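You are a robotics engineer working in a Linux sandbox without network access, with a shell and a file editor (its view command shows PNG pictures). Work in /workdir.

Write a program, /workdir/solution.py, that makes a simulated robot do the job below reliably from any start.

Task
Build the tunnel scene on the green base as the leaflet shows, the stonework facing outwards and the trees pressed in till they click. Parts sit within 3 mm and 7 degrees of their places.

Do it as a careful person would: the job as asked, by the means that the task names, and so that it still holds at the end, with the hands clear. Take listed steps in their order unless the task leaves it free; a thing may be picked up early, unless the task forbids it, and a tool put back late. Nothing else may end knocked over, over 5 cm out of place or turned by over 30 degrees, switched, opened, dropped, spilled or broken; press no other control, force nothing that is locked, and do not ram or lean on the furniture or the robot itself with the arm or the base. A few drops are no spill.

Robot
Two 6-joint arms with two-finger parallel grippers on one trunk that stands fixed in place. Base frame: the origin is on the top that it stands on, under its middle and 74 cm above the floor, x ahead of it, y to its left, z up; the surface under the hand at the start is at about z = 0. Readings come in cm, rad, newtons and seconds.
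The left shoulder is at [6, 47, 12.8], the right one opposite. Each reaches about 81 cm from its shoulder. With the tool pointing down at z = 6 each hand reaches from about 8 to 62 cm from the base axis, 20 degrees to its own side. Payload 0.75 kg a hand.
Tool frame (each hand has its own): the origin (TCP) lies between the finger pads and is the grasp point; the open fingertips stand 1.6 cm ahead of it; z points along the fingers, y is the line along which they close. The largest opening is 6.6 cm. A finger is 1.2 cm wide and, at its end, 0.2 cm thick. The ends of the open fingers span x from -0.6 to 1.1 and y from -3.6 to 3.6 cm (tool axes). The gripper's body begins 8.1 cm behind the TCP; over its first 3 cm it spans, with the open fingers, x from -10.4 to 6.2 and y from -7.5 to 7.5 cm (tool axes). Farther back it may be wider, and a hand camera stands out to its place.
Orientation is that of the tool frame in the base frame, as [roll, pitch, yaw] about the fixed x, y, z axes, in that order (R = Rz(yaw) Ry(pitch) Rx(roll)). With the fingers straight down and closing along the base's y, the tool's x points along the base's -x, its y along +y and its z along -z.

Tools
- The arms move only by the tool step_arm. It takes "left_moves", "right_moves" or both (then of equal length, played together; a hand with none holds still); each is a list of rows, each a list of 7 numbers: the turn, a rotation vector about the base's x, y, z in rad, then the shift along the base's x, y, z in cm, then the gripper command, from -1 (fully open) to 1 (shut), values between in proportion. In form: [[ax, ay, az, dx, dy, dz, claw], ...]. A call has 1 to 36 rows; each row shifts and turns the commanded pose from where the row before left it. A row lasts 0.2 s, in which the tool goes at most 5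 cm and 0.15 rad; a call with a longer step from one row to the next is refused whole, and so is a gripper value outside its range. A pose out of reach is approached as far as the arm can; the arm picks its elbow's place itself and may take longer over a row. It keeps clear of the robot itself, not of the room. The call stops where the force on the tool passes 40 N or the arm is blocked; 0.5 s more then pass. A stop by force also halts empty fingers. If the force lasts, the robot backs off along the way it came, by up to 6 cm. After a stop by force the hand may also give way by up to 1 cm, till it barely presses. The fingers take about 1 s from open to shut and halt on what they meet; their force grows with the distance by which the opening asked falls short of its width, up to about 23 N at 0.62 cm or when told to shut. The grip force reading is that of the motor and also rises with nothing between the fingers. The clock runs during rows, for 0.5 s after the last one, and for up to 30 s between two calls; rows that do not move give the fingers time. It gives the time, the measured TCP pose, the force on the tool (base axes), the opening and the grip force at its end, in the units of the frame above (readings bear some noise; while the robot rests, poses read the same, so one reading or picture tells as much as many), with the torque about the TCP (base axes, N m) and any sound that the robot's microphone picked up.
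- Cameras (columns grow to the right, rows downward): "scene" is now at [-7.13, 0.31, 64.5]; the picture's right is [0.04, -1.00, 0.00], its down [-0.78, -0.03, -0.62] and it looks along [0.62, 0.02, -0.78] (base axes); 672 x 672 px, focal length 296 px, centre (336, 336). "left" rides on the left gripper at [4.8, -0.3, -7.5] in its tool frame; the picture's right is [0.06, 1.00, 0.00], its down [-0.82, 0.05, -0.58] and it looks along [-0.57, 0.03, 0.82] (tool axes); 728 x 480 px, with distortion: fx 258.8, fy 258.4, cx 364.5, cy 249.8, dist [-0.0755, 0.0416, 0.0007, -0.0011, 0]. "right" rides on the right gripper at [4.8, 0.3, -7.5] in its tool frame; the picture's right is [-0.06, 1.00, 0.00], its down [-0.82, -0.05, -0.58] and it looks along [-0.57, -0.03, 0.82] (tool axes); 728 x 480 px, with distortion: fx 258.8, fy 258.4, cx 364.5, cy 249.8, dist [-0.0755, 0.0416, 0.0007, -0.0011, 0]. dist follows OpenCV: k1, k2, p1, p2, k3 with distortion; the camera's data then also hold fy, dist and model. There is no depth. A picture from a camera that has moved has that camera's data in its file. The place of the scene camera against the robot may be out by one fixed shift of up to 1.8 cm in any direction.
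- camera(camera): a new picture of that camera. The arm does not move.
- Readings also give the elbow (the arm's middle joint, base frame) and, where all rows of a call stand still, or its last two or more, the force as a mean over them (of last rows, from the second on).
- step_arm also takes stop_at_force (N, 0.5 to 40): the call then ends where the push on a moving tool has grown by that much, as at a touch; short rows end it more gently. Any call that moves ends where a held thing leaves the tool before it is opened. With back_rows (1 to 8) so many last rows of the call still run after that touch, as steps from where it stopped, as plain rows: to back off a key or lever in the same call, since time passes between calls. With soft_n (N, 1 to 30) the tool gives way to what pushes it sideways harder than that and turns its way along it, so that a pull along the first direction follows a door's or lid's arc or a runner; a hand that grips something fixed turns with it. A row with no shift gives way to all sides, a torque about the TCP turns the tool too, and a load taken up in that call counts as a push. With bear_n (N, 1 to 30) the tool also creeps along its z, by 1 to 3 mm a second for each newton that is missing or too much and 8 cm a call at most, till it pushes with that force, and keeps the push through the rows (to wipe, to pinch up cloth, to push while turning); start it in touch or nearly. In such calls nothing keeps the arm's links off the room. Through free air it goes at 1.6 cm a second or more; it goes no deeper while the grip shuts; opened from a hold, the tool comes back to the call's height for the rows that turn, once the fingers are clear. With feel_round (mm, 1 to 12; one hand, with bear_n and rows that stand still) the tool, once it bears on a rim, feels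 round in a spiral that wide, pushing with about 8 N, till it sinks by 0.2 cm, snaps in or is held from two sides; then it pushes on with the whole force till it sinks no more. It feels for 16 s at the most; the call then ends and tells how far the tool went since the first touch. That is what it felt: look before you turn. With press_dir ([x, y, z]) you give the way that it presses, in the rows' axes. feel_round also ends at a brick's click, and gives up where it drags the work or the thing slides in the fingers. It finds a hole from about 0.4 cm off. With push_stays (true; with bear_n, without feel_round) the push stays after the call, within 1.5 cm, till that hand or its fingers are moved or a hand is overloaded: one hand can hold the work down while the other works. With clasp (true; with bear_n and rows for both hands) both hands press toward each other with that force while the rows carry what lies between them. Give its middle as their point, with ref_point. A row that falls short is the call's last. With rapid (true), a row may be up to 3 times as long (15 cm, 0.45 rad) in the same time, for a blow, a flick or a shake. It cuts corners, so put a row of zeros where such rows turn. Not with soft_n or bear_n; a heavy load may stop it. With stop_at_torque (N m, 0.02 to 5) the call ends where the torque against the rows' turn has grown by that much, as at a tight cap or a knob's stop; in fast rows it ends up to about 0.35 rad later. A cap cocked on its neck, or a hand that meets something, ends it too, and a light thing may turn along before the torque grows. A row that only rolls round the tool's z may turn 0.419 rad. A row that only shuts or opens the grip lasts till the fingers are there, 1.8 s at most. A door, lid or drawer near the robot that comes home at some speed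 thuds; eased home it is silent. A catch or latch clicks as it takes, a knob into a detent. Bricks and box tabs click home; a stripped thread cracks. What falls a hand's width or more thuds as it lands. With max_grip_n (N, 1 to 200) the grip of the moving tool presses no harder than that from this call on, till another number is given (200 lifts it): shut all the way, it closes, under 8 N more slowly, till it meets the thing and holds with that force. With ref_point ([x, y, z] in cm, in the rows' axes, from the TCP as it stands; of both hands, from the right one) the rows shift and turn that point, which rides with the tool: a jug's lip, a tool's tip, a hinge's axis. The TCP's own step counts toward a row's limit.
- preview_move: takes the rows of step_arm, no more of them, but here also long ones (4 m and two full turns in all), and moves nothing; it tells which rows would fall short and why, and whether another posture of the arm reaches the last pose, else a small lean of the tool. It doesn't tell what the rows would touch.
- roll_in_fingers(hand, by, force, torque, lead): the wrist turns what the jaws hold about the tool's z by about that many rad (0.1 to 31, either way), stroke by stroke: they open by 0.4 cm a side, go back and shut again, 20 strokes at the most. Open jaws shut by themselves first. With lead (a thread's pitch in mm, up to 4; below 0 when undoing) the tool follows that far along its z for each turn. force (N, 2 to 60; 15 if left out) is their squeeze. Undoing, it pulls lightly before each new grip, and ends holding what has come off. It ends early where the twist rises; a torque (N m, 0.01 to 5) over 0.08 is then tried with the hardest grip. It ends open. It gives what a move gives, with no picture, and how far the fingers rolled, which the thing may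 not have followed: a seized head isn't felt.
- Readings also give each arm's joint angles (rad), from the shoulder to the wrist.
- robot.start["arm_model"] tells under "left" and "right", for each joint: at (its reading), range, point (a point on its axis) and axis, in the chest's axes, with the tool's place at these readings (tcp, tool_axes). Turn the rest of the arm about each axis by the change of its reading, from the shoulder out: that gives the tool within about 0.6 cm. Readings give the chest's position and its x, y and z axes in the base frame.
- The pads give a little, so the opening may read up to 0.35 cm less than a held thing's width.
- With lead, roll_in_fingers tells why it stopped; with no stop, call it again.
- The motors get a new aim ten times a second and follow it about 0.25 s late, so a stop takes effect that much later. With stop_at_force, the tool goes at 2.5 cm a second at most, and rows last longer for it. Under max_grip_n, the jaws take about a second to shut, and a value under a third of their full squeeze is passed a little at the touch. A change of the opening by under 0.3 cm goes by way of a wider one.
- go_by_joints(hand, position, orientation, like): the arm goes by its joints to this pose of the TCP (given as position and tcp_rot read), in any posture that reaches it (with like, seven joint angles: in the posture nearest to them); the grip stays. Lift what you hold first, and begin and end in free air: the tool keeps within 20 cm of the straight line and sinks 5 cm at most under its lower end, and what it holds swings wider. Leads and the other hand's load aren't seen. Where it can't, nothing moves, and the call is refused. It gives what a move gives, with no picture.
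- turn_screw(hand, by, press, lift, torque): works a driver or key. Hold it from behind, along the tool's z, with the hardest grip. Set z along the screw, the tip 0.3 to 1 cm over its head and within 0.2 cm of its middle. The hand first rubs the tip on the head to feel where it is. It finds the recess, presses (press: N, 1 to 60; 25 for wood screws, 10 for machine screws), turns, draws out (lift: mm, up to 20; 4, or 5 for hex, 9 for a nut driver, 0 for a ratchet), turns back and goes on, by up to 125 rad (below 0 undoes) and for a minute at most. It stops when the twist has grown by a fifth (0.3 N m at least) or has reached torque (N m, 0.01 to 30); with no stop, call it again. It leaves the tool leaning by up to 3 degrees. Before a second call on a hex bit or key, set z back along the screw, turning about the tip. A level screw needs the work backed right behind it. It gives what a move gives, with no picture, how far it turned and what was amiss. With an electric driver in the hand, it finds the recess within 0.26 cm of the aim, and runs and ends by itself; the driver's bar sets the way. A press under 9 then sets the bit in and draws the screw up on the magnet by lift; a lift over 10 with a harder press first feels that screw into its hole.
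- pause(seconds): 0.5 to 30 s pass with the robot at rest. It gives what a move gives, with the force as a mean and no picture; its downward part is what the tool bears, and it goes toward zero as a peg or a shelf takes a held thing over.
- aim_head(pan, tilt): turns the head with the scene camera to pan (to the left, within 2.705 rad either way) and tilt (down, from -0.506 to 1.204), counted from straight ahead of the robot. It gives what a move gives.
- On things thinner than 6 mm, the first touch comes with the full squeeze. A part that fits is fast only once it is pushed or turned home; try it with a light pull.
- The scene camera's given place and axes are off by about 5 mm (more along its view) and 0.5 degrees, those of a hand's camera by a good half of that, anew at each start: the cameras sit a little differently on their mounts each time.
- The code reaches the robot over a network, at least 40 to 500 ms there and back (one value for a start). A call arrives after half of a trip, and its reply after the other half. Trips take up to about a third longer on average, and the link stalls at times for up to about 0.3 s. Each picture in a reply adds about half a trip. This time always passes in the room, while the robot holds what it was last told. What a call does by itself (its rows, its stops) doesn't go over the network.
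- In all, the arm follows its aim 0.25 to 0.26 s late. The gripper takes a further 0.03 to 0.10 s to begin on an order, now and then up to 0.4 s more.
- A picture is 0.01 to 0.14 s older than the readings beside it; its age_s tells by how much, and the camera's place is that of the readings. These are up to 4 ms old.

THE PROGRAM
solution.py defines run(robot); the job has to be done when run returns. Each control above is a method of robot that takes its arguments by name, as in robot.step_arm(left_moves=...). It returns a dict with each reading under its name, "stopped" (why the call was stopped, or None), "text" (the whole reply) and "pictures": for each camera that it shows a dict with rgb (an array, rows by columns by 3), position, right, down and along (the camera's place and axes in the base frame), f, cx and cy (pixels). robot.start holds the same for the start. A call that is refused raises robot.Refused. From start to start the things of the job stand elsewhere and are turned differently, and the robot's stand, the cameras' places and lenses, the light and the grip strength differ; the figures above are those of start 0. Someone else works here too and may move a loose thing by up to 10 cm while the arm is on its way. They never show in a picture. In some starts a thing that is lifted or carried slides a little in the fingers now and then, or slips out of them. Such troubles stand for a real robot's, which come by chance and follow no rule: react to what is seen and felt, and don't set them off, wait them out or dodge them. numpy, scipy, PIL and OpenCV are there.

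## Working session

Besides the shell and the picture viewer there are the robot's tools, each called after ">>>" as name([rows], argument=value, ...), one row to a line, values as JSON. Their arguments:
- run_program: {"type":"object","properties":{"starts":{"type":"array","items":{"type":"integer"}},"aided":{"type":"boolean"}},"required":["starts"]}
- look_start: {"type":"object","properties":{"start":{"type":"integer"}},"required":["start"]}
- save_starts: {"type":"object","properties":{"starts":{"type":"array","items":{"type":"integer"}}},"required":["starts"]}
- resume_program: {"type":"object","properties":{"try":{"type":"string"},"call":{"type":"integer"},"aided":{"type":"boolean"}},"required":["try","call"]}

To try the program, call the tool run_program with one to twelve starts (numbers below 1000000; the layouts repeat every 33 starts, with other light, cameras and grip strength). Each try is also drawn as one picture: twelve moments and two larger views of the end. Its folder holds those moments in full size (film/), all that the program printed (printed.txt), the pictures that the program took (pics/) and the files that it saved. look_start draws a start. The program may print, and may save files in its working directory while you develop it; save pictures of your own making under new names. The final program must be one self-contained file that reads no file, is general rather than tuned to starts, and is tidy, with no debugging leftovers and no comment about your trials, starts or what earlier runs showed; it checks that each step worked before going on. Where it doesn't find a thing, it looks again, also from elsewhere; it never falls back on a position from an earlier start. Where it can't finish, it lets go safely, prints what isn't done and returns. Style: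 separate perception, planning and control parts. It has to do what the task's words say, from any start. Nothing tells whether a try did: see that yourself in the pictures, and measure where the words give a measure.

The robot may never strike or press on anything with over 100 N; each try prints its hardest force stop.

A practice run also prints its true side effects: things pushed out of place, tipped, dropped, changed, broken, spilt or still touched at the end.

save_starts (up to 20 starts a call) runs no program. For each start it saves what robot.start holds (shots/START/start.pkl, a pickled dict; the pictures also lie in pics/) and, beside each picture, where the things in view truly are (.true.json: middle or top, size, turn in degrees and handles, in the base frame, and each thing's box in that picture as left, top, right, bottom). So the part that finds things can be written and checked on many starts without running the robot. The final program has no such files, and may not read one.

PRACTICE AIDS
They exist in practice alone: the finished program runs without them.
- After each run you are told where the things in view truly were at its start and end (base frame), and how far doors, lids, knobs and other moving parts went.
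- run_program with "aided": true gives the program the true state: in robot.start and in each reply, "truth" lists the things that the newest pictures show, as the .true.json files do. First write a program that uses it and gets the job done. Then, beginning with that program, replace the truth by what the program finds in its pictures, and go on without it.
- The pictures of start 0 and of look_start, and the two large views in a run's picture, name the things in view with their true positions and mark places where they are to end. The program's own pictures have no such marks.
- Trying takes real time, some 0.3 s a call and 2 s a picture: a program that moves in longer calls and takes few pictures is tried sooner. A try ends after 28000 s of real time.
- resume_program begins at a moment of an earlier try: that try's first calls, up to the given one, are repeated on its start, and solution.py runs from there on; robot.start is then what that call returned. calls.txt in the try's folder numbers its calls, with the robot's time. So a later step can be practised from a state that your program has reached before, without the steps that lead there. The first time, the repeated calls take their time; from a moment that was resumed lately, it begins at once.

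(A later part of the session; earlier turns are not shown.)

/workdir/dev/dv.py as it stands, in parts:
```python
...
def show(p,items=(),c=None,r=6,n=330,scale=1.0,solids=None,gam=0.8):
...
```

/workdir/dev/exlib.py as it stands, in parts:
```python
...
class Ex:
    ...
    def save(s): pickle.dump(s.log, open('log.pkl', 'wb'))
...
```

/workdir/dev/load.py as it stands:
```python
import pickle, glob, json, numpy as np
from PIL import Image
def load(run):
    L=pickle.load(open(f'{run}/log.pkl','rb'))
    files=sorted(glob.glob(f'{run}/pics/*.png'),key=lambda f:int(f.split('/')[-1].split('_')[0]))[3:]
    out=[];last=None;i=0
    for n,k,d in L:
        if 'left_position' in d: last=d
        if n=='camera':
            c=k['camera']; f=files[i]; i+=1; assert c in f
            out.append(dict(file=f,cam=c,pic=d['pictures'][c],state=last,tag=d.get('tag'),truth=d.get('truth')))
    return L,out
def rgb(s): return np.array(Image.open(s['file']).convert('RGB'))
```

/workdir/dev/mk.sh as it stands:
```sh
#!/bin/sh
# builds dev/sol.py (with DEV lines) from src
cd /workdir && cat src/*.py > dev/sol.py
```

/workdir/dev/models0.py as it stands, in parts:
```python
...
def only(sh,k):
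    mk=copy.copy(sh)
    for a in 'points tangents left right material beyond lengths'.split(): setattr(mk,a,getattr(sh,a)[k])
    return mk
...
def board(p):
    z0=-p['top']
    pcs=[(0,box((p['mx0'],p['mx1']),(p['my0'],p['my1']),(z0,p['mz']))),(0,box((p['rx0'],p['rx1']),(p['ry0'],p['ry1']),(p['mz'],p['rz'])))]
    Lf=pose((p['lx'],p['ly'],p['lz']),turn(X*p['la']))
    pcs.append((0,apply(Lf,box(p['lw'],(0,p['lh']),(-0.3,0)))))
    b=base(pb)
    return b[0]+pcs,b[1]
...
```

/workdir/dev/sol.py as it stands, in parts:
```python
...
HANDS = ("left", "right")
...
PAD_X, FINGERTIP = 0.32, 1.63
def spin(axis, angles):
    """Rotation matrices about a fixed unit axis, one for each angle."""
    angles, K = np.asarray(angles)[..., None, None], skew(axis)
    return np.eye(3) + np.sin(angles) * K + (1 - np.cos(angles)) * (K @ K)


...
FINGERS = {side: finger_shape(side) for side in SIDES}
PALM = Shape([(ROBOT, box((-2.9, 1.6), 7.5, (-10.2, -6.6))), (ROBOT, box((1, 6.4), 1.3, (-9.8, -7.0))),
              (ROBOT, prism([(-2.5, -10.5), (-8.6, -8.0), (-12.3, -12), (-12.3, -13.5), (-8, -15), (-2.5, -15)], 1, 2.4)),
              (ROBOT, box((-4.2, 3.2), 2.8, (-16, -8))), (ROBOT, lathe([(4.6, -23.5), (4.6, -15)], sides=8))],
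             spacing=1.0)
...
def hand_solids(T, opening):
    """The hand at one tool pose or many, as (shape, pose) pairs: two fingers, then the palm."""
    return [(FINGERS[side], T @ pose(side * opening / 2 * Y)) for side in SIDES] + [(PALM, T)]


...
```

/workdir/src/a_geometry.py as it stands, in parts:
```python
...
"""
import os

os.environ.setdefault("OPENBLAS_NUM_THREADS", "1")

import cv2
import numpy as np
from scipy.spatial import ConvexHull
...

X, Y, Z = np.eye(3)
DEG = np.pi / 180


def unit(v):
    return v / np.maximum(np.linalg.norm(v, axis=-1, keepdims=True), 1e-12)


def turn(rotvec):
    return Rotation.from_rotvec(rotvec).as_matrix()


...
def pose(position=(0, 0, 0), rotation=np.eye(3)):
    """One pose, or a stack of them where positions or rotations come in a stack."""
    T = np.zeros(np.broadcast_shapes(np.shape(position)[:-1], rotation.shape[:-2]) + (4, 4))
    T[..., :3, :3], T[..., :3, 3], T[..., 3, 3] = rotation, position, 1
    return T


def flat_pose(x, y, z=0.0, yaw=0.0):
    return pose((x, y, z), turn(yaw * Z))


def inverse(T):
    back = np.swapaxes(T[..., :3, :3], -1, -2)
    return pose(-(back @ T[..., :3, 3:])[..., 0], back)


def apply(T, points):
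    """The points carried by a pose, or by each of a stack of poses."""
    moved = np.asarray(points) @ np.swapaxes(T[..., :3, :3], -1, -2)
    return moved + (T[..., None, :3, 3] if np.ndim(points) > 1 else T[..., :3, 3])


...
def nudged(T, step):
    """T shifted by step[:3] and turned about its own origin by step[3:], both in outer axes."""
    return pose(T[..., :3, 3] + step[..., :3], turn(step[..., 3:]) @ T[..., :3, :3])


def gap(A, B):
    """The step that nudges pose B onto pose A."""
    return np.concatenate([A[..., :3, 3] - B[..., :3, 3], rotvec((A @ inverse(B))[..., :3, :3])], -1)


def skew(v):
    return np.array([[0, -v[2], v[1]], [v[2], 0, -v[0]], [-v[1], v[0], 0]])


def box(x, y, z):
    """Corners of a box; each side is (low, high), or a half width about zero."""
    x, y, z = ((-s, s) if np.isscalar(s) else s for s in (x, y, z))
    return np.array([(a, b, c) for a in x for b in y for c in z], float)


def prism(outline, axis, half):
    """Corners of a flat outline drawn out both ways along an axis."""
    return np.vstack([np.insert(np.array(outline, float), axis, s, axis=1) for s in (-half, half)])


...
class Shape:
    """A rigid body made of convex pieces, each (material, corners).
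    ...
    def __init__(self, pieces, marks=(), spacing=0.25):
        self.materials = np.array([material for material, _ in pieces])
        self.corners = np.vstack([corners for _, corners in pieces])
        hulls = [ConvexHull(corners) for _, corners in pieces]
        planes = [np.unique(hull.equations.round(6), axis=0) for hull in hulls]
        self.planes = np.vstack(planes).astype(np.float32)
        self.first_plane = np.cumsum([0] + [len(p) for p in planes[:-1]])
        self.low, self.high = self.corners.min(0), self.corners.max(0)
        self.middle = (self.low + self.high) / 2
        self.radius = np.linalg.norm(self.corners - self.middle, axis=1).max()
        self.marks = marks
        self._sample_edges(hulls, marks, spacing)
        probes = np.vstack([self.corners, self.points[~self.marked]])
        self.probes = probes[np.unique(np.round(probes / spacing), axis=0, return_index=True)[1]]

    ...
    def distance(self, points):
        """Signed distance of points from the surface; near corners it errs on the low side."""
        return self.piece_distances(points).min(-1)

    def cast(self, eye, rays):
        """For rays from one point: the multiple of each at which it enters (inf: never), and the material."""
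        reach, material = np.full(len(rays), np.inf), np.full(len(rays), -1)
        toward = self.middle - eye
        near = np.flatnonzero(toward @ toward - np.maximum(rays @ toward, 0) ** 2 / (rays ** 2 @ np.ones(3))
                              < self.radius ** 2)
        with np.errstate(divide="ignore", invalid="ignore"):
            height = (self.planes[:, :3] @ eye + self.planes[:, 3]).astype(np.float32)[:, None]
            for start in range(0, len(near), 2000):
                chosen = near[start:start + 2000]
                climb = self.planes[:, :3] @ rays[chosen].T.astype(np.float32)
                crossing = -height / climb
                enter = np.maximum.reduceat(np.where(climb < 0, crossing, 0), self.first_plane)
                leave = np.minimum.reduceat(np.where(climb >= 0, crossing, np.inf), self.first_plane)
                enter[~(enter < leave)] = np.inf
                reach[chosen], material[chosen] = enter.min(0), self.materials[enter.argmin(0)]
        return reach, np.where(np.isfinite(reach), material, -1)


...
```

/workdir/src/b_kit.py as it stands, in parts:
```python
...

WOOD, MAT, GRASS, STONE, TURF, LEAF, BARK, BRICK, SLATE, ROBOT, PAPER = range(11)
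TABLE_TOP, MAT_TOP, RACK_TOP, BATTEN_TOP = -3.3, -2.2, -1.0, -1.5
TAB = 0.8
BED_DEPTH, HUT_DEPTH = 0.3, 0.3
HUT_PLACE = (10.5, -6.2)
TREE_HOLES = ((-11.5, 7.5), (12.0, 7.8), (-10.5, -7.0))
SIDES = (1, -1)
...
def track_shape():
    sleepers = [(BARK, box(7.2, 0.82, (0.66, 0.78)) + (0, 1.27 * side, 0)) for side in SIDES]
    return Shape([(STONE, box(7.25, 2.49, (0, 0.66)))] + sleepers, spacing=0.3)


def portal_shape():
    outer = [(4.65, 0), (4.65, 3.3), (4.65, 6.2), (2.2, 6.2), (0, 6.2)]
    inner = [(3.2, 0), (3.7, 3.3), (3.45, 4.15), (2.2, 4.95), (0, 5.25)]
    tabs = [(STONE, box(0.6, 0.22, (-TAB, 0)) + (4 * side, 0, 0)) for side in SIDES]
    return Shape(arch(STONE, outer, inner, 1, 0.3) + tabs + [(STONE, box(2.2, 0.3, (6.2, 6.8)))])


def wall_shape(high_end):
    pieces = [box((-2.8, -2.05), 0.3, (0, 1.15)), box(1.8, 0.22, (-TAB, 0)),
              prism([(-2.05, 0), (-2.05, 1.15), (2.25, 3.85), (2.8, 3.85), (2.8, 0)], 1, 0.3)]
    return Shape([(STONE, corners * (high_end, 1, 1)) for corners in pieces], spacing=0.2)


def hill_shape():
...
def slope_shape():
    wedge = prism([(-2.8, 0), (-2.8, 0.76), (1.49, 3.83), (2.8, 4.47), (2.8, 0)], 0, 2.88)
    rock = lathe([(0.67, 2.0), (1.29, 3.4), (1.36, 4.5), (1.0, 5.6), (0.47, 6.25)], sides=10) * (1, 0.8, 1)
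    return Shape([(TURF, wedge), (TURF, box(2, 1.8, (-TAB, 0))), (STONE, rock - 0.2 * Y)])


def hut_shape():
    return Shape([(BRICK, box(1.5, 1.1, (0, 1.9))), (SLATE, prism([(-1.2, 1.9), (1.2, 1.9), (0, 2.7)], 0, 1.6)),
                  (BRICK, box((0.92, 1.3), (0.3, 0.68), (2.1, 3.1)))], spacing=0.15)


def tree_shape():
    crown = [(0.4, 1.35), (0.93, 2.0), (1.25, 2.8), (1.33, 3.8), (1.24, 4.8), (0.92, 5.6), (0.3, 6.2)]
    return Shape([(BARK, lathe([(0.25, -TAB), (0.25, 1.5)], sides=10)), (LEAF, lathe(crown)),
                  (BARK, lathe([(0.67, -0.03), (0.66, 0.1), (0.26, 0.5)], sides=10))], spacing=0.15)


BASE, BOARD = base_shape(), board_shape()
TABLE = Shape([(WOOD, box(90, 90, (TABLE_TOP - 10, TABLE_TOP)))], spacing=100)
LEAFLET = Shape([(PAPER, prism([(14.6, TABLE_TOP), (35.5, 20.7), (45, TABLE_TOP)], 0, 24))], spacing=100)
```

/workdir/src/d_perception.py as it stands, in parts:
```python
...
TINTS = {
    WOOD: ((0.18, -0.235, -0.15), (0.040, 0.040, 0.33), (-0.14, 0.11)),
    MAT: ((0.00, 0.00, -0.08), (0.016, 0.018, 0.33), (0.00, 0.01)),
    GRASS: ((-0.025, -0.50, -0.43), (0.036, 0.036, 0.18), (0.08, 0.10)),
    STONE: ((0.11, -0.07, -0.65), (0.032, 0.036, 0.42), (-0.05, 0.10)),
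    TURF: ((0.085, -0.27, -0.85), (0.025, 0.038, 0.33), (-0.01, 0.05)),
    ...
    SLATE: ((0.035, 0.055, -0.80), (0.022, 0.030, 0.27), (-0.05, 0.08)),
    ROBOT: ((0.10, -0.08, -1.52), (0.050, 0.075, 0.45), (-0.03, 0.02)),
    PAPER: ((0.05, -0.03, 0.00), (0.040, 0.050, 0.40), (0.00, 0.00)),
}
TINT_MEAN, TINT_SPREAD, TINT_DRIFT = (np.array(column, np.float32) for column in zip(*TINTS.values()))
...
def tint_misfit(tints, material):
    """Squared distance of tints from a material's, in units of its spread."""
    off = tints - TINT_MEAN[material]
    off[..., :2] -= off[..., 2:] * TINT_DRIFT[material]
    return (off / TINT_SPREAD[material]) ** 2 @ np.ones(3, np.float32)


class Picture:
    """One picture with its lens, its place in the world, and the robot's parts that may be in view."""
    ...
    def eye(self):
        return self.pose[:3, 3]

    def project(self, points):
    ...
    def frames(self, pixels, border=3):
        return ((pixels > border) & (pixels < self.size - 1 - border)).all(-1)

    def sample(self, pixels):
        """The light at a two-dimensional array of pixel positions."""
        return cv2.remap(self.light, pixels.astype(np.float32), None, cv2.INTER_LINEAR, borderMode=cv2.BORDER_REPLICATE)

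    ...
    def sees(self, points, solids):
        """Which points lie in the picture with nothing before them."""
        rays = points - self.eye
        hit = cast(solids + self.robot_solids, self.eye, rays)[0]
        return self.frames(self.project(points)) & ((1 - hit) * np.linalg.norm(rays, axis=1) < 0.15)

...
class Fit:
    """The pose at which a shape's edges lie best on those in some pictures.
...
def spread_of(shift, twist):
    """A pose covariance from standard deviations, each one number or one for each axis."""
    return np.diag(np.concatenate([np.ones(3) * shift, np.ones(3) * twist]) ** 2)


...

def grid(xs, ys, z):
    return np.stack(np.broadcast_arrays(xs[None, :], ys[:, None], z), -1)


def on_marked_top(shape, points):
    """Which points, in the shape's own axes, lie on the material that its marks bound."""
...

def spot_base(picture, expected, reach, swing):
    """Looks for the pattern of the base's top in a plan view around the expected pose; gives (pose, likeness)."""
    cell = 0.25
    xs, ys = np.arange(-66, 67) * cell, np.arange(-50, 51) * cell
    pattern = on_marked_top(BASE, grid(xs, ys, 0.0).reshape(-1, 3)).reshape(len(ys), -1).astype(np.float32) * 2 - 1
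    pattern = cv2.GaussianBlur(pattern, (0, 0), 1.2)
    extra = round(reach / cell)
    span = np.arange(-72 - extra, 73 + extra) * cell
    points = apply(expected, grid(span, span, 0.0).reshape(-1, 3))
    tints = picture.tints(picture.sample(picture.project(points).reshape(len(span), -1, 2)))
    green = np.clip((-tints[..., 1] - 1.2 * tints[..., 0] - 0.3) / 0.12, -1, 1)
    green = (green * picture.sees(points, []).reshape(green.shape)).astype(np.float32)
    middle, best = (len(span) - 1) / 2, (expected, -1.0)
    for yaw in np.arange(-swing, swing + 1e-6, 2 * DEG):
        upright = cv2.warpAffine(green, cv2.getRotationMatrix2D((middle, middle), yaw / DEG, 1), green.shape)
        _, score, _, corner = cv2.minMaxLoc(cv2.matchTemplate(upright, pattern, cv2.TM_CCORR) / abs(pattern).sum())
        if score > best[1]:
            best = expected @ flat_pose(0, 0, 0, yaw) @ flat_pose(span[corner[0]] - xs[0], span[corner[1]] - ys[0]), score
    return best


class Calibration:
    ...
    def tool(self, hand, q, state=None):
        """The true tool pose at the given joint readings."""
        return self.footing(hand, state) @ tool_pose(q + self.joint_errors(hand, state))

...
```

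View /workdir/v/a.png

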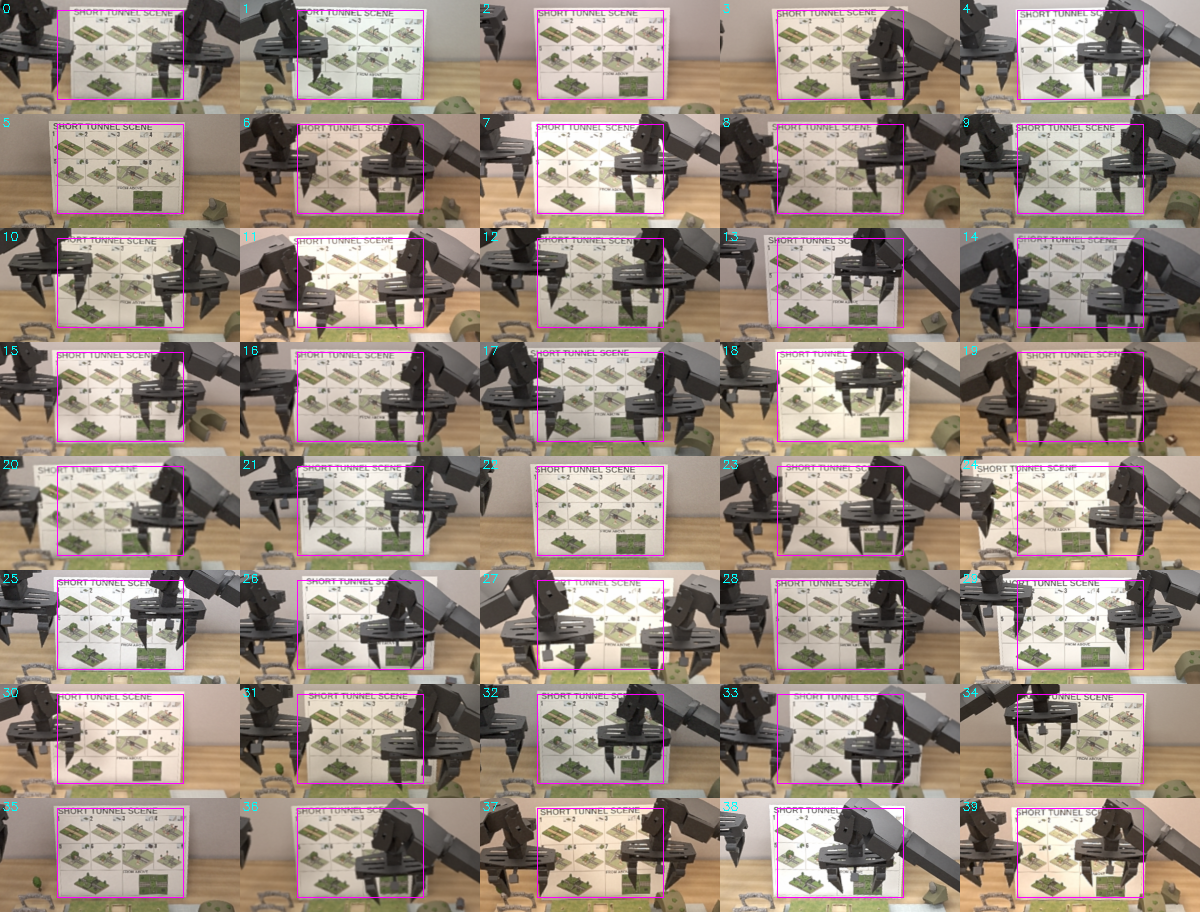

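```bash
cd /workdir
python - <<'E'
import re
a=open('src/a_geometry.py').read()
a=a.replace('''import os

os.environ''','''import os
from dataclasses import dataclass
from functools import cache
from itertools import product

os.environ''')
a=a.replace('''X, Y, Z = np.eye(3)
DEG = np.pi / 180
''','''X, Y, Z = np.eye(3)
DEG = np.pi / 180
ORIGIN = np.eye(4)
RANDOM = np.random.default_rng(0)
''')
a=a.replace('''    return Rotation.from_rotvec(rotvec).as_matrix()
''','''    return Rotation.from_rotvec(np.reshape(rotvec, (-1, 3))).as_matrix().reshape(np.shape(rotvec) + (3,))
''')
a=a.replace('''def unit(v):
    return v / np.maximum(np.linalg.norm(v, axis=-1, keepdims=True), 1e-12)
''','''def length(v):
    return np.linalg.norm(v, axis=-1)


def unit(v):
    return v / np.maximum(length(v), 1e-12)[..., None]
''')
a=a.replace('''def skew(v):''','''def between(A, B, count):
    """So many poses on the straight way from A to B, ending with B."""
    return nudged(A, np.linspace(0, 1, count + 1)[1:, None] * gap(B, A))


def skew(v):''')
a=a.replace('''def box(x, y, z):''','''def grid(xs, ys, z):
    return np.stack(np.broadcast_arrays(xs[None, :], ys[:, None], z), -1)


def box(x, y, z):''')
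a=a.replace('''        self.marks = marks
''','''        self.hulls, self.marks = hulls, marks
''')
a=a.replace('''    def cast(self, eye, rays):
        """For rays''','''    def on_marked_top(self, points):
        """Which points lie on the material that the marks bound."""
        inside = np.zeros(len(points), bool)
        for _, corners in self.marks:
            sides = np.cross(corners - np.roll(corners, 1, 0), Z)
            heights = points @ sides.T - (corners * sides).sum(1)
            inside ^= (heights > 0).all(1) | (heights < 0).all(1)
        return inside & (abs(points[:, 2] - corners[0, 2]) < 0.02)

    def cast(self, eye, rays):
        """For rays''')
a=a.replace('''        return reach, np.where(np.isfinite(reach), material, -1)
''','''        hit = np.flatnonzero(np.isfinite(reach))
        if self.marks:
            material[hit[self.on_marked_top(eye + reach[hit, None] * rays[hit])]] = self.marks[0][0]
        return reach, np.where(np.isfinite(reach), material, -1)
''')
a=re.sub(r'np\.linalg\.norm\(([^()]*), axis=1\)',r'length(\1)',a)
open('src/a_geometry.py','w').write(a)

b=open('src/b_kit.py').read()
b=b.replace('SLATE, ROBOT, PAPER = range(11)','SLATE, CREAM, ROBOT, MOTLEY = range(12)')
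b=b.replace('sleepers = [(BARK','sleepers = [(STONE')
b=b.replace('''(BRICK, box((0.92, 1.3), (0.3, 0.68), (2.1, 3.1)))], spacing=0.15)''','''(BRICK, box((0.92, 1.3), (0.3, 0.68), (2.1, 3.1))),
                  (CREAM, box((-1.15, -0.4), (-1.12, -1.0), (0.05, 1.5)))], spacing=0.15)''')
b=b[:b.index('LEAFLET =')]+'''LEAFLET = Shape([(MOTLEY, prism([(14.9, TABLE_TOP), (35.8, 21.2), (45, TABLE_TOP)], 0, 23))], spacing=3)


@dataclass(eq=False)
class Grip:
    """A way to hold a part: the point between the pads, the line along which they close and the width there."""
    point: tuple
    axis: np.ndarray
    width: float
    cost: float = 0.0
    beyond: float = 0.25  # how far the fingertips reach past the point


@dataclass(eq=False)
class Kind:
    """One sort of part."""
    name: str
    shape: Shape
    seats: list  # its poses on the base, in the order in which they are filled
    depth: float  # how far it sinks into a seat
    way_in: list  # the offsets from a seat, in its own axes, through which it comes down to the seat's mouth
    grips: list
    rests: list  # those of its axes that may point up when it is put down on a flat place
    perches: list = ()  # its poses in the rack or on the battens
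    symmetry: int = 1  # in how many turns about its z it is the same
    pattern: tuple = None  # points on its patterned face, and the way through to the plain face
    clicks: bool = False


def track_kind():
    return Kind("track", track_shape(), [flat_pose(-7.45 * side, 0, -BED_DEPTH) for side in SIDES], BED_DEPTH,
                way_in=[(0, 0, 2.0), (0, 0, BED_DEPTH)],
                grips=[Grip((x, 0, 0.35), Y, 4.98, abs(x)) for x in (0, -1.5, 1.5)],
                rests=[Z], perches=[flat_pose(x, -15.9, BATTEN_TOP) for x in (0, 24)], symmetry=2,
                pattern=(grid(np.arange(-6.5, 6.6, 0.23), np.array([-1.6, -1.2, 1.2, 1.6]), 0.78), -0.78 * Z))


def portal_kind():
    places = [(0, 5.8, 0)] + [(x * side, z, cost) for side in SIDES for x, z, cost in ((1.4, 5.7, 1), (3.6, 5.2, 3))]
    face = [(x, -0.3, z) for x in np.arange(-4, 4.1, 0.25) for z in (5.55, 5.85)]
    face += [(4.15 * side, -0.3, z) for z in np.arange(1, 5.4, 0.2) for side in SIDES]
    return Kind("portal", portal_shape(), [flat_pose(3.4 * side, 0, 0, 90 * DEG * side) for side in SIDES], TAB,
                way_in=[(0, 0, 2.6), (0, 0, TAB)],
                grips=[Grip((x, 0, z), Y, 0.6, cost) for x, z, cost in places]
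                + [Grip((4.15 * side, 0, 3.0), X, 1.0, 5, beyond=0.0) for side in SIDES],
                rests=[Y, -Y], perches=[flat_pose(-24.5, y, RACK_TOP, yaw) for y in (3.9, 8.9) for yaw in (0, np.pi)],
                pattern=(np.array(face), 0.6 * Y))


def wall_kind(name, high_end):
    places = (0.5, 1.4, 0), (-0.3, 1.2, 0.2), (-1.2, 0.95, 0.8), (1.5, 2.0, 0.8)
    face = [(x * high_end, -0.3, z) for x in np.arange(-1.6, 2.4, 0.25) for z in np.arange(0.5, 1.7 + 0.6 * x, 0.25)]
    return Kind(name, wall_shape(high_end),
                [flat_pose(-3.4 * high_end * side, 7.58 * side, 0, -90 * DEG * high_end * side) for side in SIDES], TAB,
                way_in=[(-0.9 * high_end, 0, 2.6), (-0.04 * high_end, 0, TAB)],
                grips=[Grip((x * high_end, 0, z), Y, 0.6, cost) for x, z, cost in places]
                + [Grip((0, 0, 0.7), X, 5.6, 5, beyond=0.0)],
                rests=[Y, -Y], pattern=(np.array(face), 0.6 * Y),
                perches=[flat_pose(x, y, RACK_TOP, yaw) for x, y, yaw in product((-28.5, -20.5), (-6.1, -1.1), (0, np.pi))])


def hill_kind():
    grips = [Grip((0, 0, 7.55), X, 5.76)]
    for side in SIDES:
        grips += [Grip((0, 1.5 * side, 7.55), X, 5.76, 1.5), Grip((0, 3.7 * side, 5.4), X, 5.76, 3),
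                  Grip((1.6 * side, 0, 7.05), Z, 3.5, 5)]
        grips += [Grip((2.1 * side, y, 1.6), Y, 0.92, 5) for y in (-4.34, 4.34)]
    return Kind("hill", hill_shape(), [flat_pose(0, 0)], TAB, way_in=[(0, 0, 8.6), (0, 0, 6.7), (0, 0, 3.5), (0, 0, TAB)],
                grips=grips, rests=[Z, X, -X, Y, -Y])


def slope_kind():
    rock = [Grip((0, -0.2, 4.5), turn(yaw * Z) @ X, 2.3, 0.5 * np.sin(yaw), beyond=0.7)
            for yaw in np.arange(8) * np.pi / 8]
    return Kind("slope", slope_shape(), [flat_pose(0, 7.7, 0, np.pi), flat_pose(0, -7.7)], TAB,
                way_in=[(0, -1.0, 5.4), (0, -0.7, 4.2), (0, -0.4, 2.4), (0, -0.04, TAB)],
                grips=rock + [Grip((0, 0.8, 1.8), X, 5.76, 1)], rests=[Z, X, -X, -Y])


def hut_kind():
    return Kind("hut", hut_shape(), [flat_pose(*HUT_PLACE, -HUT_DEPTH)], HUT_DEPTH,
                way_in=[(0, 0, 2.0), (0, 0, HUT_DEPTH)],
                grips=[Grip((0, 0, 1.2), X, 3.05), Grip((0, 0, 1.2), Y, 2.3, 1)], rests=[Z, X, -X, Y, -Y])


def tree_kind():
    return Kind("tree", tree_shape(), [flat_pose(*hole) for hole in TREE_HOLES], TAB, way_in=[(0, 0, 2.6), (0, 0, TAB)],
                grips=[Grip((0, 0, 3.8), X, 2.55, beyond=0.9)], rests=[Y],
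                perches=[flat_pose(x, -14, RACK_TOP) for x in (-30, -24.5, -19)], symmetry=24, clicks=True)


TRACK, PORTAL, HILL, SLOPE, HUT, TREE = track_kind(), portal_kind(), hill_kind(), slope_kind(), hut_kind(), tree_kind()
WALLS = wall_kind("right-hand wall", -1), wall_kind("left-hand wall", 1)
STEPS = [(kind, kind.seats[k]) for kinds in ((TRACK,), (PORTAL,), WALLS, (HILL,), (SLOPE,), (HUT,), (TREE,))
         for k in range(len(kinds[0].seats)) for kind in kinds]
'''
b=b.replace('TREE_HOLES = ((-11.5, 7.5), (12.0, 7.8), (-10.5, -7.0))','TREE_HOLES = ((12.0, 7.8), (-11.5, 7.5), (-10.5, -7.0))')
open('src/b_kit.py','w').write(b)

d=open('src/d_perception.py').read()
i=d.index('def grid(xs'); j=d.index('def spot_base')
d=d[:i]+d[j:]
d=d.replace('on_marked_top(BASE, grid','BASE.on_marked_top(grid')
d=d.replace('''    ROBOT: (''','''    CREAM: ((0.11, -0.17, -0.45), (0.030, 0.035, 0.35), (-0.03, 0.05)),
    ROBOT: (''').replace('''    PAPER: ((0.05, -0.03, 0.00), (0.040, 0.050, 0.40), (0.00, 0.00)),
''','').replace('(0.036, 0.036, 0.18)','(0.036, 0.036, 0.26)')
open('src/d_perception.py','w').write(d)
E
cat > src/e_parts.py <<'E'


# ======================================================================================
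# Perception: finding and measuring the parts
# ======================================================================================

DIRECTIONS = unit(np.array([v for v in product(range(-2, 3), repeat=3) if 2 in np.abs(v)], float))
ATTITUDES = np.concatenate([turn(yaw * Z) @ Rotation.create_group("O").as_matrix() for yaw in np.arange(4) * np.pi / 8])


@cache
class Skin:
    """Patches that cover a shape's surface, and from which directions the shape itself doesn't hide them."""

    def __init__(self, shape, samples=20000):
        triangles = np.concatenate([hull.points[hull.simplices] for hull in shape.hulls])
        normals = np.concatenate([hull.equations[:, :3] for hull in shape.hulls])
        materials = np.repeat(shape.materials, [hull.nsimplex for hull in shape.hulls])
        areas = length(np.cross(triangles[:, 1] - triangles[:, 0], triangles[:, 2] - triangles[:, 0])) / 2
        face = RANDOM.choice(len(areas), samples, p=areas / areas.sum())
        points = np.einsum("nk,nkc->nc", RANDOM.dirichlet((1, 1, 1), samples), triangles[face])
        outside = shape.distance(points + 0.01 * normals[face]) > 0
        points, face = points[outside], face[outside]
        keys = np.column_stack([np.round(points * 3.5 / shape.radius), np.round(normals[face] * 0.9), materials[face]])
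        keys, patch, counts = np.unique(keys, axis=0, return_inverse=True, return_counts=True)
        sums = np.column_stack([np.bincount(patch, column) for column in np.hstack([points, normals[face]]).T])
        self.points = (sums[:, :3] / counts[:, None]).astype(np.float32)
        self.areas = (sums[:, 3:] * areas.sum() / samples).astype(np.float32)
        self.materials = keys[:, -1].astype(int)
        self.open = np.array([shape.cast(eye, self.points - eye)[0] > 0.99 for eye in 50 * DIRECTIONS])
        self.open |= DIRECTIONS @ unit(self.areas).T < 0.1


class View:
    """A square cut from a picture around some place.

    For each cell and material, `gain` tells from -1 to 1 how much the colour speaks for that material and
    against the solids that are known to be there.
    """

    def __init__(self, picture, solids, centre, radius, cells=128):
        self.picture, self.solids, self.cells = picture, solids, cells
        along = unit(centre - picture.eye)
        right = unit(np.cross(picture.pose[:3, 1], along))
        self.pose = pose(picture.eye, np.column_stack([right, np.cross(along, right), along]))
        self.pitch = 2 * radius / length(centre - picture.eye) / cells
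        span = (np.arange(cells) - (cells - 1) / 2) * self.pitch
        self.rays = grid(span, span, 1.0).reshape(-1, 3) @ self.pose[:3, :3].T
        depth, known = (a.reshape(cells, cells) for a in cast(solids + picture.robot_solids, picture.eye, self.rays))
        pixels = picture.project(picture.eye + self.rays).reshape(cells, cells, 2)
        tints = picture.tints(picture.sample(pixels))
        likeness = np.array([np.maximum(-3.5 * np.log1p(tint_misfit(tints, material) / 6), -5) for material in TINTS])
        background = np.max([np.where(widened(known == material, 1), likeness[material], -5) for material in TINTS], 0)
        telling = picture.frames(pixels) & (known != MOTLEY) & (known >= 0)
        telling[[0, -1], :] = telling[:, [0, -1]] = False
        self.gain = np.clip((likeness - background) / 2, -1, 1) * telling
        self.depth, self.known = np.where(telling, depth, 0).astype(np.float32), known

    def cell(self, local):
        """Row and column for points in the view's own axes."""
        scale = np.float32(1 / self.pitch) / np.maximum(local[..., 2], 0.1)
        return tuple(np.clip(local[..., k] * scale + self.cells / 2, 0, self.cells - 1).astype(int) for k in (1, 0))

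    def score(self, shape, poses):
        """Roughly the gain over a shape's outline, in square cm, for each of many poses."""
        skin, relative = Skin(shape), (inverse(self.pose) @ poses).astype(np.float32)
        local = apply(relative, skin.points)
        cell = self.cell(local)
        toward = unit(inverse(relative)[:, :3, 3] - shape.middle).astype(np.float32)
        shown = np.maximum(toward @ skin.areas.T, 0) * skin.open[(toward @ DIRECTIONS.T).argmax(1)]
        return (shown * self.gain[(skin.materials, *cell)] * (local[..., 2] < self.depth[cell] + 0.2)).sum(1)

    def density(self, shape, points):
        """How much of the surroundings of each point has the shape's colours."""
        local = apply(inverse(self.pose), points)
        blur = 0.35 * shape.radius / np.median(local[:, 2]) / self.pitch
        colour = cv2.GaussianBlur(np.maximum(self.gain[main_materials(shape)].max(0), 0), (0, 0), blur)
        return colour[self.cell(local)] * (local[:, 2] < self.depth[self.cell(local)])

    def cover(self, shape, T):
        """Gain and area inside a shape's outline, then those of a band around it, in square cm."""
        depth, material = (a.reshape(self.depth.shape) for a in cast([(shape, T)], self.picture.eye, self.rays))
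        size = self.pitch * length(apply(T, shape.middle) - self.picture.eye)
        inside = (depth < self.depth + 0.05) & (self.known != material)
        band = widened(material >= 0, 0.7 / size) & ~widened(material >= 0, 0.25 / size) & (self.depth > 0)
        beside = self.gain[main_materials(shape)].max(0)[band] > 0.5
        return np.array([self.gain[(material[inside], *np.nonzero(inside))].sum(), inside.sum(),
                         beside.sum(), band.sum()]) * size ** 2


def widened(mask, cells):
    return cv2.dilate(mask.astype(np.uint8), np.ones((2 * round(cells) + 1,) * 2, np.uint8)) > 0


@cache
def main_materials(shape):
    areas = np.bincount(Skin(shape).materials, length(Skin(shape).areas))
    return np.flatnonzero(areas > 0.25 * areas.sum())


def pattern_evidence(kind, T, pictures, solids):
    """Above zero where the pictures show a part's patterned face on the side on which the pose has it."""
    face, through = kind.pattern[0].reshape(-1, 3), kind.pattern[1]
    steps = 0.14 * np.array([side * axis for axis in (X, Y, Z) for side in SIDES if not axis @ through])
    evidence = 0.0
    for picture in pictures:
        toward = apply(inverse(T), picture.eye) - face.mean(0)
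        facing = -unit(through) @ unit(toward)
        points = face if facing > 0 else face + through
        points = points[picture.sees(apply(T, points), solids)]
        if len(points) > 15:
            pixels = picture.project(apply(T, (points[:, None] + steps).reshape(-1, 3))).reshape(len(points), -1, 2)
            roughness = np.median(picture.tints(picture.sample(pixels))[..., 2].std(1))
            clarity = min(abs(facing) * picture.focal[0] / length(toward) / 8, 1) ** 2
            evidence += np.sign(facing) * clarity * np.clip(np.log(roughness / 0.025 + 1e-6), -1, 1)
            DEV_ROUGH.append((kind.name, facing, length(toward), roughness, len(points)))  # DEV
    return evidence
DEV_ROUGH = []  # DEV


class Sighting:
    """A part's pose as fitted to some views, with the measures of how well it explains them."""

    def __init__(self, kind, views, expected, spread, start=None):
        pictures, solids = [view.picture for view in views], views[0].solids
        fit = Fit(kind.shape, pictures, solids, expected, spread, (5, 3, 2), start)
        self.pose, self.spread, self.agreement, self.extent = fit.pose, fit.spread, fit.agreement, fit.extent
        gain, self.area, beside, band = sum(view.cover(kind.shape, self.pose) for view in views)
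        self.support, self.spill = gain / max(self.area, 1), beside / max(band, 1)
        self.pattern = pattern_evidence(kind, self.pose, pictures, solids) if kind.pattern else 1.0
        self.merit = (gain - beside) * (0.5 + self.agreement) * (1 + 0.2 * np.tanh(self.pattern))


def climb(shape, views, poses, spread, rounds=9):
    """Improves many poses at once by ever smaller random steps, drops the worse ones and gives the best first."""
    jolt = np.linalg.cholesky(spread).T
    for k in range(rounds):
        steps = RANDOM.normal(size=(len(poses), max(8, 200 // len(poses)), 6)) @ jolt * 0.8 ** k
        steps[:, 0] = 0
        tried = nudged(poses[:, None] @ pose(shape.middle), steps) @ pose(-shape.middle)
        scores = sum(view.score(shape, tried.reshape(-1, 4, 4)) for view in views).reshape(len(poses), -1)
        kept = np.argsort(-scores.max(1))[:max(6, int(0.72 * len(poses)))]
        poses = tried[kept, scores.argmax(1)[kept]]
    return poses


def displacement(kind, A, B):
    """How far the corners of a part lie apart at two poses, at the most."""
    if kind.symmetry > 2:
        return length(apply(A, kind.shape.corners * Z) - apply(B, kind.shape.corners * Z)).max()
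    twins = B @ pose(rotation=spin(Z, np.arange(kind.symmetry) * 2 * np.pi / kind.symmetry))
    return length(apply(A, kind.shape.corners) - apply(twins, kind.shape.corners)).max(1).min()


def distinct(kind, poses, count):
    """The first so many of the poses that differ clearly from one another."""
    kept = []
    for T in poses:
        if len(kept) < count and all(displacement(kind, T, other) > 0.2 * kind.shape.radius for other in kept):
            kept.append(T)
    return kept


def find_part(kind, views, centre, radius):
    """Searches views from several sides for a part in any attitude near a place; gives a sighting or None."""
    shape, loose = kind.shape, spread_of(0.4, 0.1)

    def promising(poses):
        scores = sum(view.score(shape, poses) for view in views)
        return poses[scores > max(0.7 * scores.max(), len(views))]

    perches = np.array([T for T in kind.perches if length((T[:3, 3] - centre)[:2]) < radius])
    if len(perches):
        sightings = [Sighting(kind, views, T, spread_of(0.1, 0.02)) for T in promising(perches)]
        DEV_SIGHT.extend((kind.name, "perch", s) for s in sightings)  # DEV
        sightings = [s for s in sightings if s.agreement > 0.45 and s.support > 0.5 and s.pattern > 0.1]
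        if sightings:
            return max(sightings, key=lambda s: s.support * s.agreement)
    span = np.arange(-radius, radius + 0.1, 0.7)
    points = np.concatenate([grid(centre[0] + span, centre[1] + span, z).reshape(-1, 3)
                             for z in np.arange(TABLE_TOP + 0.4, 11, 0.7)])
    density = np.sort([view.density(shape, points) for view in views], 0)
    density = (density[-2] + density.mean(0)) / 2
    if density.max() < 0.15:
        return None
    poses = pose(points[density.argmax()], ATTITUDES) @ pose(-shape.middle)
    poses = climb(shape, views, poses, spread_of(0.17 * shape.radius, 0.2), rounds=12)
    best = max((Sighting(kind, views, T, loose) for T in distinct(kind, promising(poses), 3)), key=lambda s: s.merit)
    flips = best.pose @ pose(shape.middle, turn(np.pi * np.eye(4, 3))) @ pose(-shape.middle)
    best = max([best] + [Sighting(kind, views, T, loose) for T in promising(flips)], key=lambda s: s.merit)
    DEV_SIGHT.append((kind.name, "free", best))  # DEV
    return best if best.agreement > 0.5 and best.support > 0.5 and best.spill < 0.25 and best.pattern > 0.1 else None
DEV_SIGHT = []  # DEV


def views_of(shape, T, pictures, solids):
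    """Views around a shape's expected place, from those pictures that have it before them."""
    centre = apply(T, shape.middle)
    return [View(picture, solids, centre, 1.15 * shape.radius + 2) for picture in pictures
            if picture.frames(picture.project(centre[None]), border=-60)[0]]


def follow_held(kind, views, expected, pad):
    """Measures a part that may have slid or swung between the pads, whose place and axes `pad` gives."""

    def spread_at(point):
        lever = np.block([[np.eye(3), -skew(point - pad[:3, 3])], [np.zeros((3, 3)), np.eye(3)]])
        lever = lever @ np.kron(np.eye(2), pad[:3, :3])
        return lever @ spread_of((0.25, 0.06, 0.25), (0.04, 0.12, 0.04)) @ lever.T

    swung = pad @ pose(rotation=spin(Y, np.linspace(-1, 1, 15) ** 3)) @ inverse(pad) @ expected
    climbed = climb(kind.shape, views, swung, spread_at(apply(expected, kind.shape.middle)), rounds=7)
    return max((Sighting(kind, views, expected, 2 * spread_at(expected[:3, 3]), start)
                for start in [expected, *distinct(kind, climbed, 2)]),
               key=lambda s: s.agreement + 0.5 * (s.support - s.spill))


def strange_spots(picture, solids, kinds):
    """The places, largest first, where a picture shows colours of the given kinds that nothing known explains."""
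    view = View(picture, solids, apply(picture.pose, Z), 1.15, cells=400)
    materials = np.concatenate([main_materials(kind.shape) for kind in kinds])
    strange = (view.gain[materials].max(0) > 0.5) & ~widened(view.known == ROBOT, 2)
    strange = cv2.GaussianBlur(strange.astype(np.float32), (0, 0), 1.0) > 0.55
    count, labels = cv2.connectedComponents(strange.astype(np.uint8))
    spots = []
    for label in range(1, count):
        cells = np.flatnonzero(labels == label)
        depth, rays = view.depth.ravel()[cells], view.rays[cells]
        area = ((depth * view.pitch) ** 2 / length(rays)).sum()
        if area > 2.5:
            spots.append((area, picture.eye + (rays * depth[:, None] - unit(rays) * min(0.6 * area ** 0.5, 4)).mean(0)))
    return [place for _, place in sorted(spots, key=lambda spot: -spot[0])]


def spot_leaflet(picture):
    """The pose of the leaflet, which hides a stretch of the table behind the board."""
    xs = np.arange(-45, 45.1, 0.5)
    points = np.concatenate([grid(xs, np.array([15.4 + 0.84 * up]), TABLE_TOP + up) for up in (2, 4, 6)])
    tints = picture.tints(picture.sample(picture.project(points.reshape(-1, 3)).reshape(3, -1, 2)))
    paper = np.sign(tint_misfit(tints, WOOD) - 14) * picture.sees(points.reshape(-1, 3), []).reshape(3, -1)
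    return flat_pose(xs[np.convolve(paper.sum(0), np.ones(89), "same").argmax()], 0)
E
dev/mk.sh; cat > dev/t26.py <<'E'
from dv import *
from load import *
np.set_printoptions(precision=2,suppress=True,linewidth=200)
K={'track':TRACK,'portal':PORTAL,'left-hand':WALLS[1],'right-hand':WALLS[0],'hill':HILL,'slope':SLOPE,'hut':HUT,'tree':TREE}
CZ={'track':0.5,'portal':3.0,'left-hand':1.5,'right-hand':1.5,'hill':4.0,'slope':2.75,'hut':1.35,'tree':2.7}
print({k:len(Skin(v.shape).points) for k,v in K.items()},{k:len(v.shape.probes) for k,v in K.items()},len(FINGERS[1].probes),len(PALM.probes))
def parts(d,W): return [(k,W@flat_pose(*t['centre'][:2],t['centre'][2]-CZ[k],t['yaw']*DEG),t['tilt']) for t in d['truth'] for k in K if k in t['name']]
ims=[]
for run in ('runs/007_start2','runs/007_start22','runs/007_start13'):
    L,S=load(run); cams=[d for n,k,d in L if n=='camera']
    b=[t for t in L[0][2]['truth'] if 'base' in t['name']][0]; W=inverse(flat_pose(*b['centre'][:2],3.3,-90*DEG)); white={}
    def pic(i):
        s,d=S[i],cams[i]; p=Picture(s['cam'],{**s['pic'],'rgb':rgb(s)}); p.pose=d['cal'][0]
        p.robot_solids=[x for h in HANDS for x in hand_solids(d['cal'][1][h],s['state'][h+'_opening']) if x[0] is not PALM or h!=s['cam']]
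        if s['cam'] not in white:
            def tt(P): P=P.reshape(-1,3); P=P[p.sees(P,[(BASE,ORIGIN),(BOARD,ORIGIN)])]; return p.tints(p.sample(p.project(P)[None]))[0]+p.white
            g=grid(np.arange(-14,14.),np.array([-10,-4,4,10.]),0.); white[s['cam']]=np.float32([*np.median(tt(grid(np.arange(-16,32.),np.arange(-18,-11.),-2.2)),0)[:2],np.percentile(tt(g)[:,2],60)+.4])
        p.white=white[s['cam']]; return p
    for i,s in enumerate(S):
        if s['tag']=='cal' and s['cam'] not in white: pic(i)
        if not s['tag'] or s['tag'][1]!='hover': continue
        k=s['tag'][0]; h=s['cam']; tool=cams[i]['cal'][1][h]; P=parts(cams[i+1],W); P+=[x for x in parts(cams[i],W) if all(length(x[1][:3,3]-y[1][:3,3])>.3 for y in P)]
        if s['state'][h+'_opening']<.2 or not [x for x in P if x[0]==k]: continue
        me=min([x for x in P if x[0]==k],key=lambda x:length(x[1][:3,3]-tool[:3,3]))
        solids=[(TABLE,ORIGIN),(BOARD,ORIGIN),(BASE,ORIGIN),(LEAFLET,ORIGIN)]+[(K[x[0]].shape,x[1]) for x in P if x is not me]
        ps=[pic(i),pic(i+1)]; pad=tool@pose((PAD_X,0,1.3)); t0=time.time()
        E0=pad@nudged(ORIGIN,RANDOM.normal(size=6)*[.2,0,.4,0,.15,0])@inverse(pad)@me[1]
        V=views_of(K[k].shape,E0,ps,solids); g=follow_held(K[k],V,E0,pad)
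        c=apply(g.pose,CZ[k]*Z)-apply(me[1],CZ[k]*Z)
        print('%-10s'%k,c,'yaw %.1f tilt %.1f/%d  agr %.2f sup %.2f spill %.2f pat %.2f ext %d  %.2fs'%(gap(g.pose,me[1])[5]/DEG,np.arccos(g.pose[2,2])/DEG,me[2],g.agreement,g.support,g.spill,g.pattern,g.extent,time.time()-t0))
        if len(ims)<24: ims+=[show(p,[(K[k].shape,g.pose)],apply(g.pose,K[k].shape.middle),K[k].shape.radius*1.3,220,solids=solids) for p in ps]
Image.fromarray(np.vstack([np.hstack(ims[i:i+6]) for i in range(0,24,6)])).save('v/a.png')
E
python dev/t26.py
```

```text
{'track': 76, 'portal': 89, 'left-hand': 93, 'right-hand': 93, 'hill': 185, 'slope': 206, 'hut': 200, 'tree': 189} {'track': 416, 'portal': 374, 'left-hand': 207, 'right-hand': 207, 'hill': 569, 'slope': 509, 'hut': 288, 'tree': 808} 326 306
track      [-0.17 -0.02  0.01] yaw 0.3 tilt 0.8/0  agr 0.66 sup 0.87 spill 0.03 pat 1.25 ext 398  0.16s
track      [-0.08 -0.09  0.15] yaw -2.5 tilt 8.9/0  agr 0.49 sup 0.82 spill 0.02 pat 1.47 ext 426  0.15s
portal     [-0.06  0.02  0.02] yaw 0.3 tilt 0.9/0  agr 0.65 sup 0.53 spill 0.00 pat 1.00 ext 237  0.19s
portal     [ 0.   -0.05  0.04] yaw -0.1 tilt 1.6/1  agr 0.70 sup 0.55 spill 0.00 pat 0.57 ext 190  0.16s
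left-hand  [-0.02 -0.09  0.05] yaw -0.1 tilt 3.3/1  agr 0.65 sup 0.74 spill 0.01 pat 0.79 ext 120  0.17s
right-hand [ 0.06 -0.03 -0.06] yaw -0.8 tilt 2.3/0  agr 0.73 sup 0.72 spill 0.01 pat 0.27 ext 101  0.16s
hill       [ 0.06 -0.01  0.07] yaw -0.3 tilt 9.5/9  agr 0.38 sup 0.81 spill 0.03 pat 1.00 ext 486  0.24s
slope      [ 0.05 -0.03 -0.02] yaw -0.3 tilt 0.9/0  agr 0.79 sup 0.84 spill 0.04 pat 1.00 ext 183  0.19s
hut        [ 0.01 -0.06 -0.54] yaw -2.5 tilt 9.2/0  agr 0.42 sup 0.69 spill 0.03 pat 1.00 ext 149  0.17s
tree       [0.02 0.02 0.07] yaw 0.1 tilt 0.4/0  agr 0.72 sup 0.71 spill 0.00 pat 1.00 ext 95  0.17s
tree       [ 0.01 -0.03  0.01] yaw -0.9 tilt 0.7/1  agr 0.71 sup 0.58 spill 0.00 pat 1.00 ext 104  0.17s
track      [ 0.05 -0.02 -0.06] yaw -0.3 tilt 0.5/0  agr 0.82 sup 0.90 spill 0.02 pat 1.28 ext 410  0.14s
track      [-0.03 -0.09 -0.93] yaw -0.8 tilt 8.4/0  agr 0.46 sup 0.94 spill 0.16 pat 1.37 ext 366  0.19s
portal     [-0.01 -0.04 -0.02] yaw -0.4 tilt 0.3/1  agr 0.62 sup 0.53 spill 0.01 pat 0.99 ext 219  0.15s
portal     [ 0.11 -0.01 -0.04] yaw -0.4 tilt 2.2/1  agr 0.67 sup 0.55 spill 0.00 pat 0.70 ext 215  0.16s
left-hand  [ 0.05 -0.03 -0.15] yaw -0.5 tilt 1.0/1  agr 0.64 sup 0.74 spill 0.01 pat 0.72 ext 105  0.16s
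right-hand [-0.   -0.06 -0.14] yaw -1.0 tilt 14.4/19  agr 0.57 sup 0.73 spill 0.02 pat 0.18 ext 98  0.16s
slope      [-0.03 -0.11 -0.17] yaw 0.5 tilt 1.8/0  agr 0.63 sup 0.88 spill 0.02 pat 1.00 ext 176  0.18s
hut        [ 0.05 -0.01 -0.06] yaw -0.2 tilt 0.9/0  agr 0.77 sup 0.64 spill 0.02 pat 1.00 ext 140  0.16s
tree       [-0.01 -0.    0.05] yaw 0.2 tilt 2.3/2  agr 0.62 sup 0.77 spill 0.00 pat 1.00 ext 88  0.16s
track      [-0.64  0.03 -0.07] yaw 0.0 tilt 0.4/0  agr 0.70 sup 0.85 spill 0.04 pat 1.27 ext 414  0.18s
track      [-0.3   0.01 -0.26] yaw -3.0 tilt 9.9/1  agr 0.49 sup 0.85 spill 0.08 pat 1.38 ext 372  0.18s
portal     [ 0.01 -0.02 -0.09] yaw 0.1 tilt 0.1/1  agr 0.61 sup 0.54 spill 0.01 pat 1.00 ext 224  0.16s
portal     [ 0.06 -0.03 -0.1 ] yaw -0.1 tilt 1.4/1  agr 0.64 sup 0.50 spill 0.02 pat 0.78 ext 210  0.16s
left-hand  [ 0.03  0.01 -0.07] yaw 1.0 tilt 1.7/0  agr 0.72 sup 0.66 spill 0.02 pat 0.98 ext 108  0.16s
right-hand [-0.   -0.04 -0.08] yaw 0.4 tilt 0.5/1  agr 0.68 sup 0.59 spill 0.02 pat 0.50 ext 80  0.16s
hill       [-0.05 -0.01 -0.04] yaw 0.3 tilt 1.8/2  agr 0.43 sup 0.76 spill 0.04 pat 1.00 ext 408  0.24s
slope      [-0.11  0.03 -0.08] yaw -1.3 tilt 4.0/9  agr 0.55 sup 0.75 spill 0.02 pat 1.00 ext 205  0.14s
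tree       [ 0.05  0.06 -0.06] yaw -0.3 tilt 12.2/1  agr 0.42 sup 0.47 spill 0.00 pat 1.00 ext 95  0.14s
```

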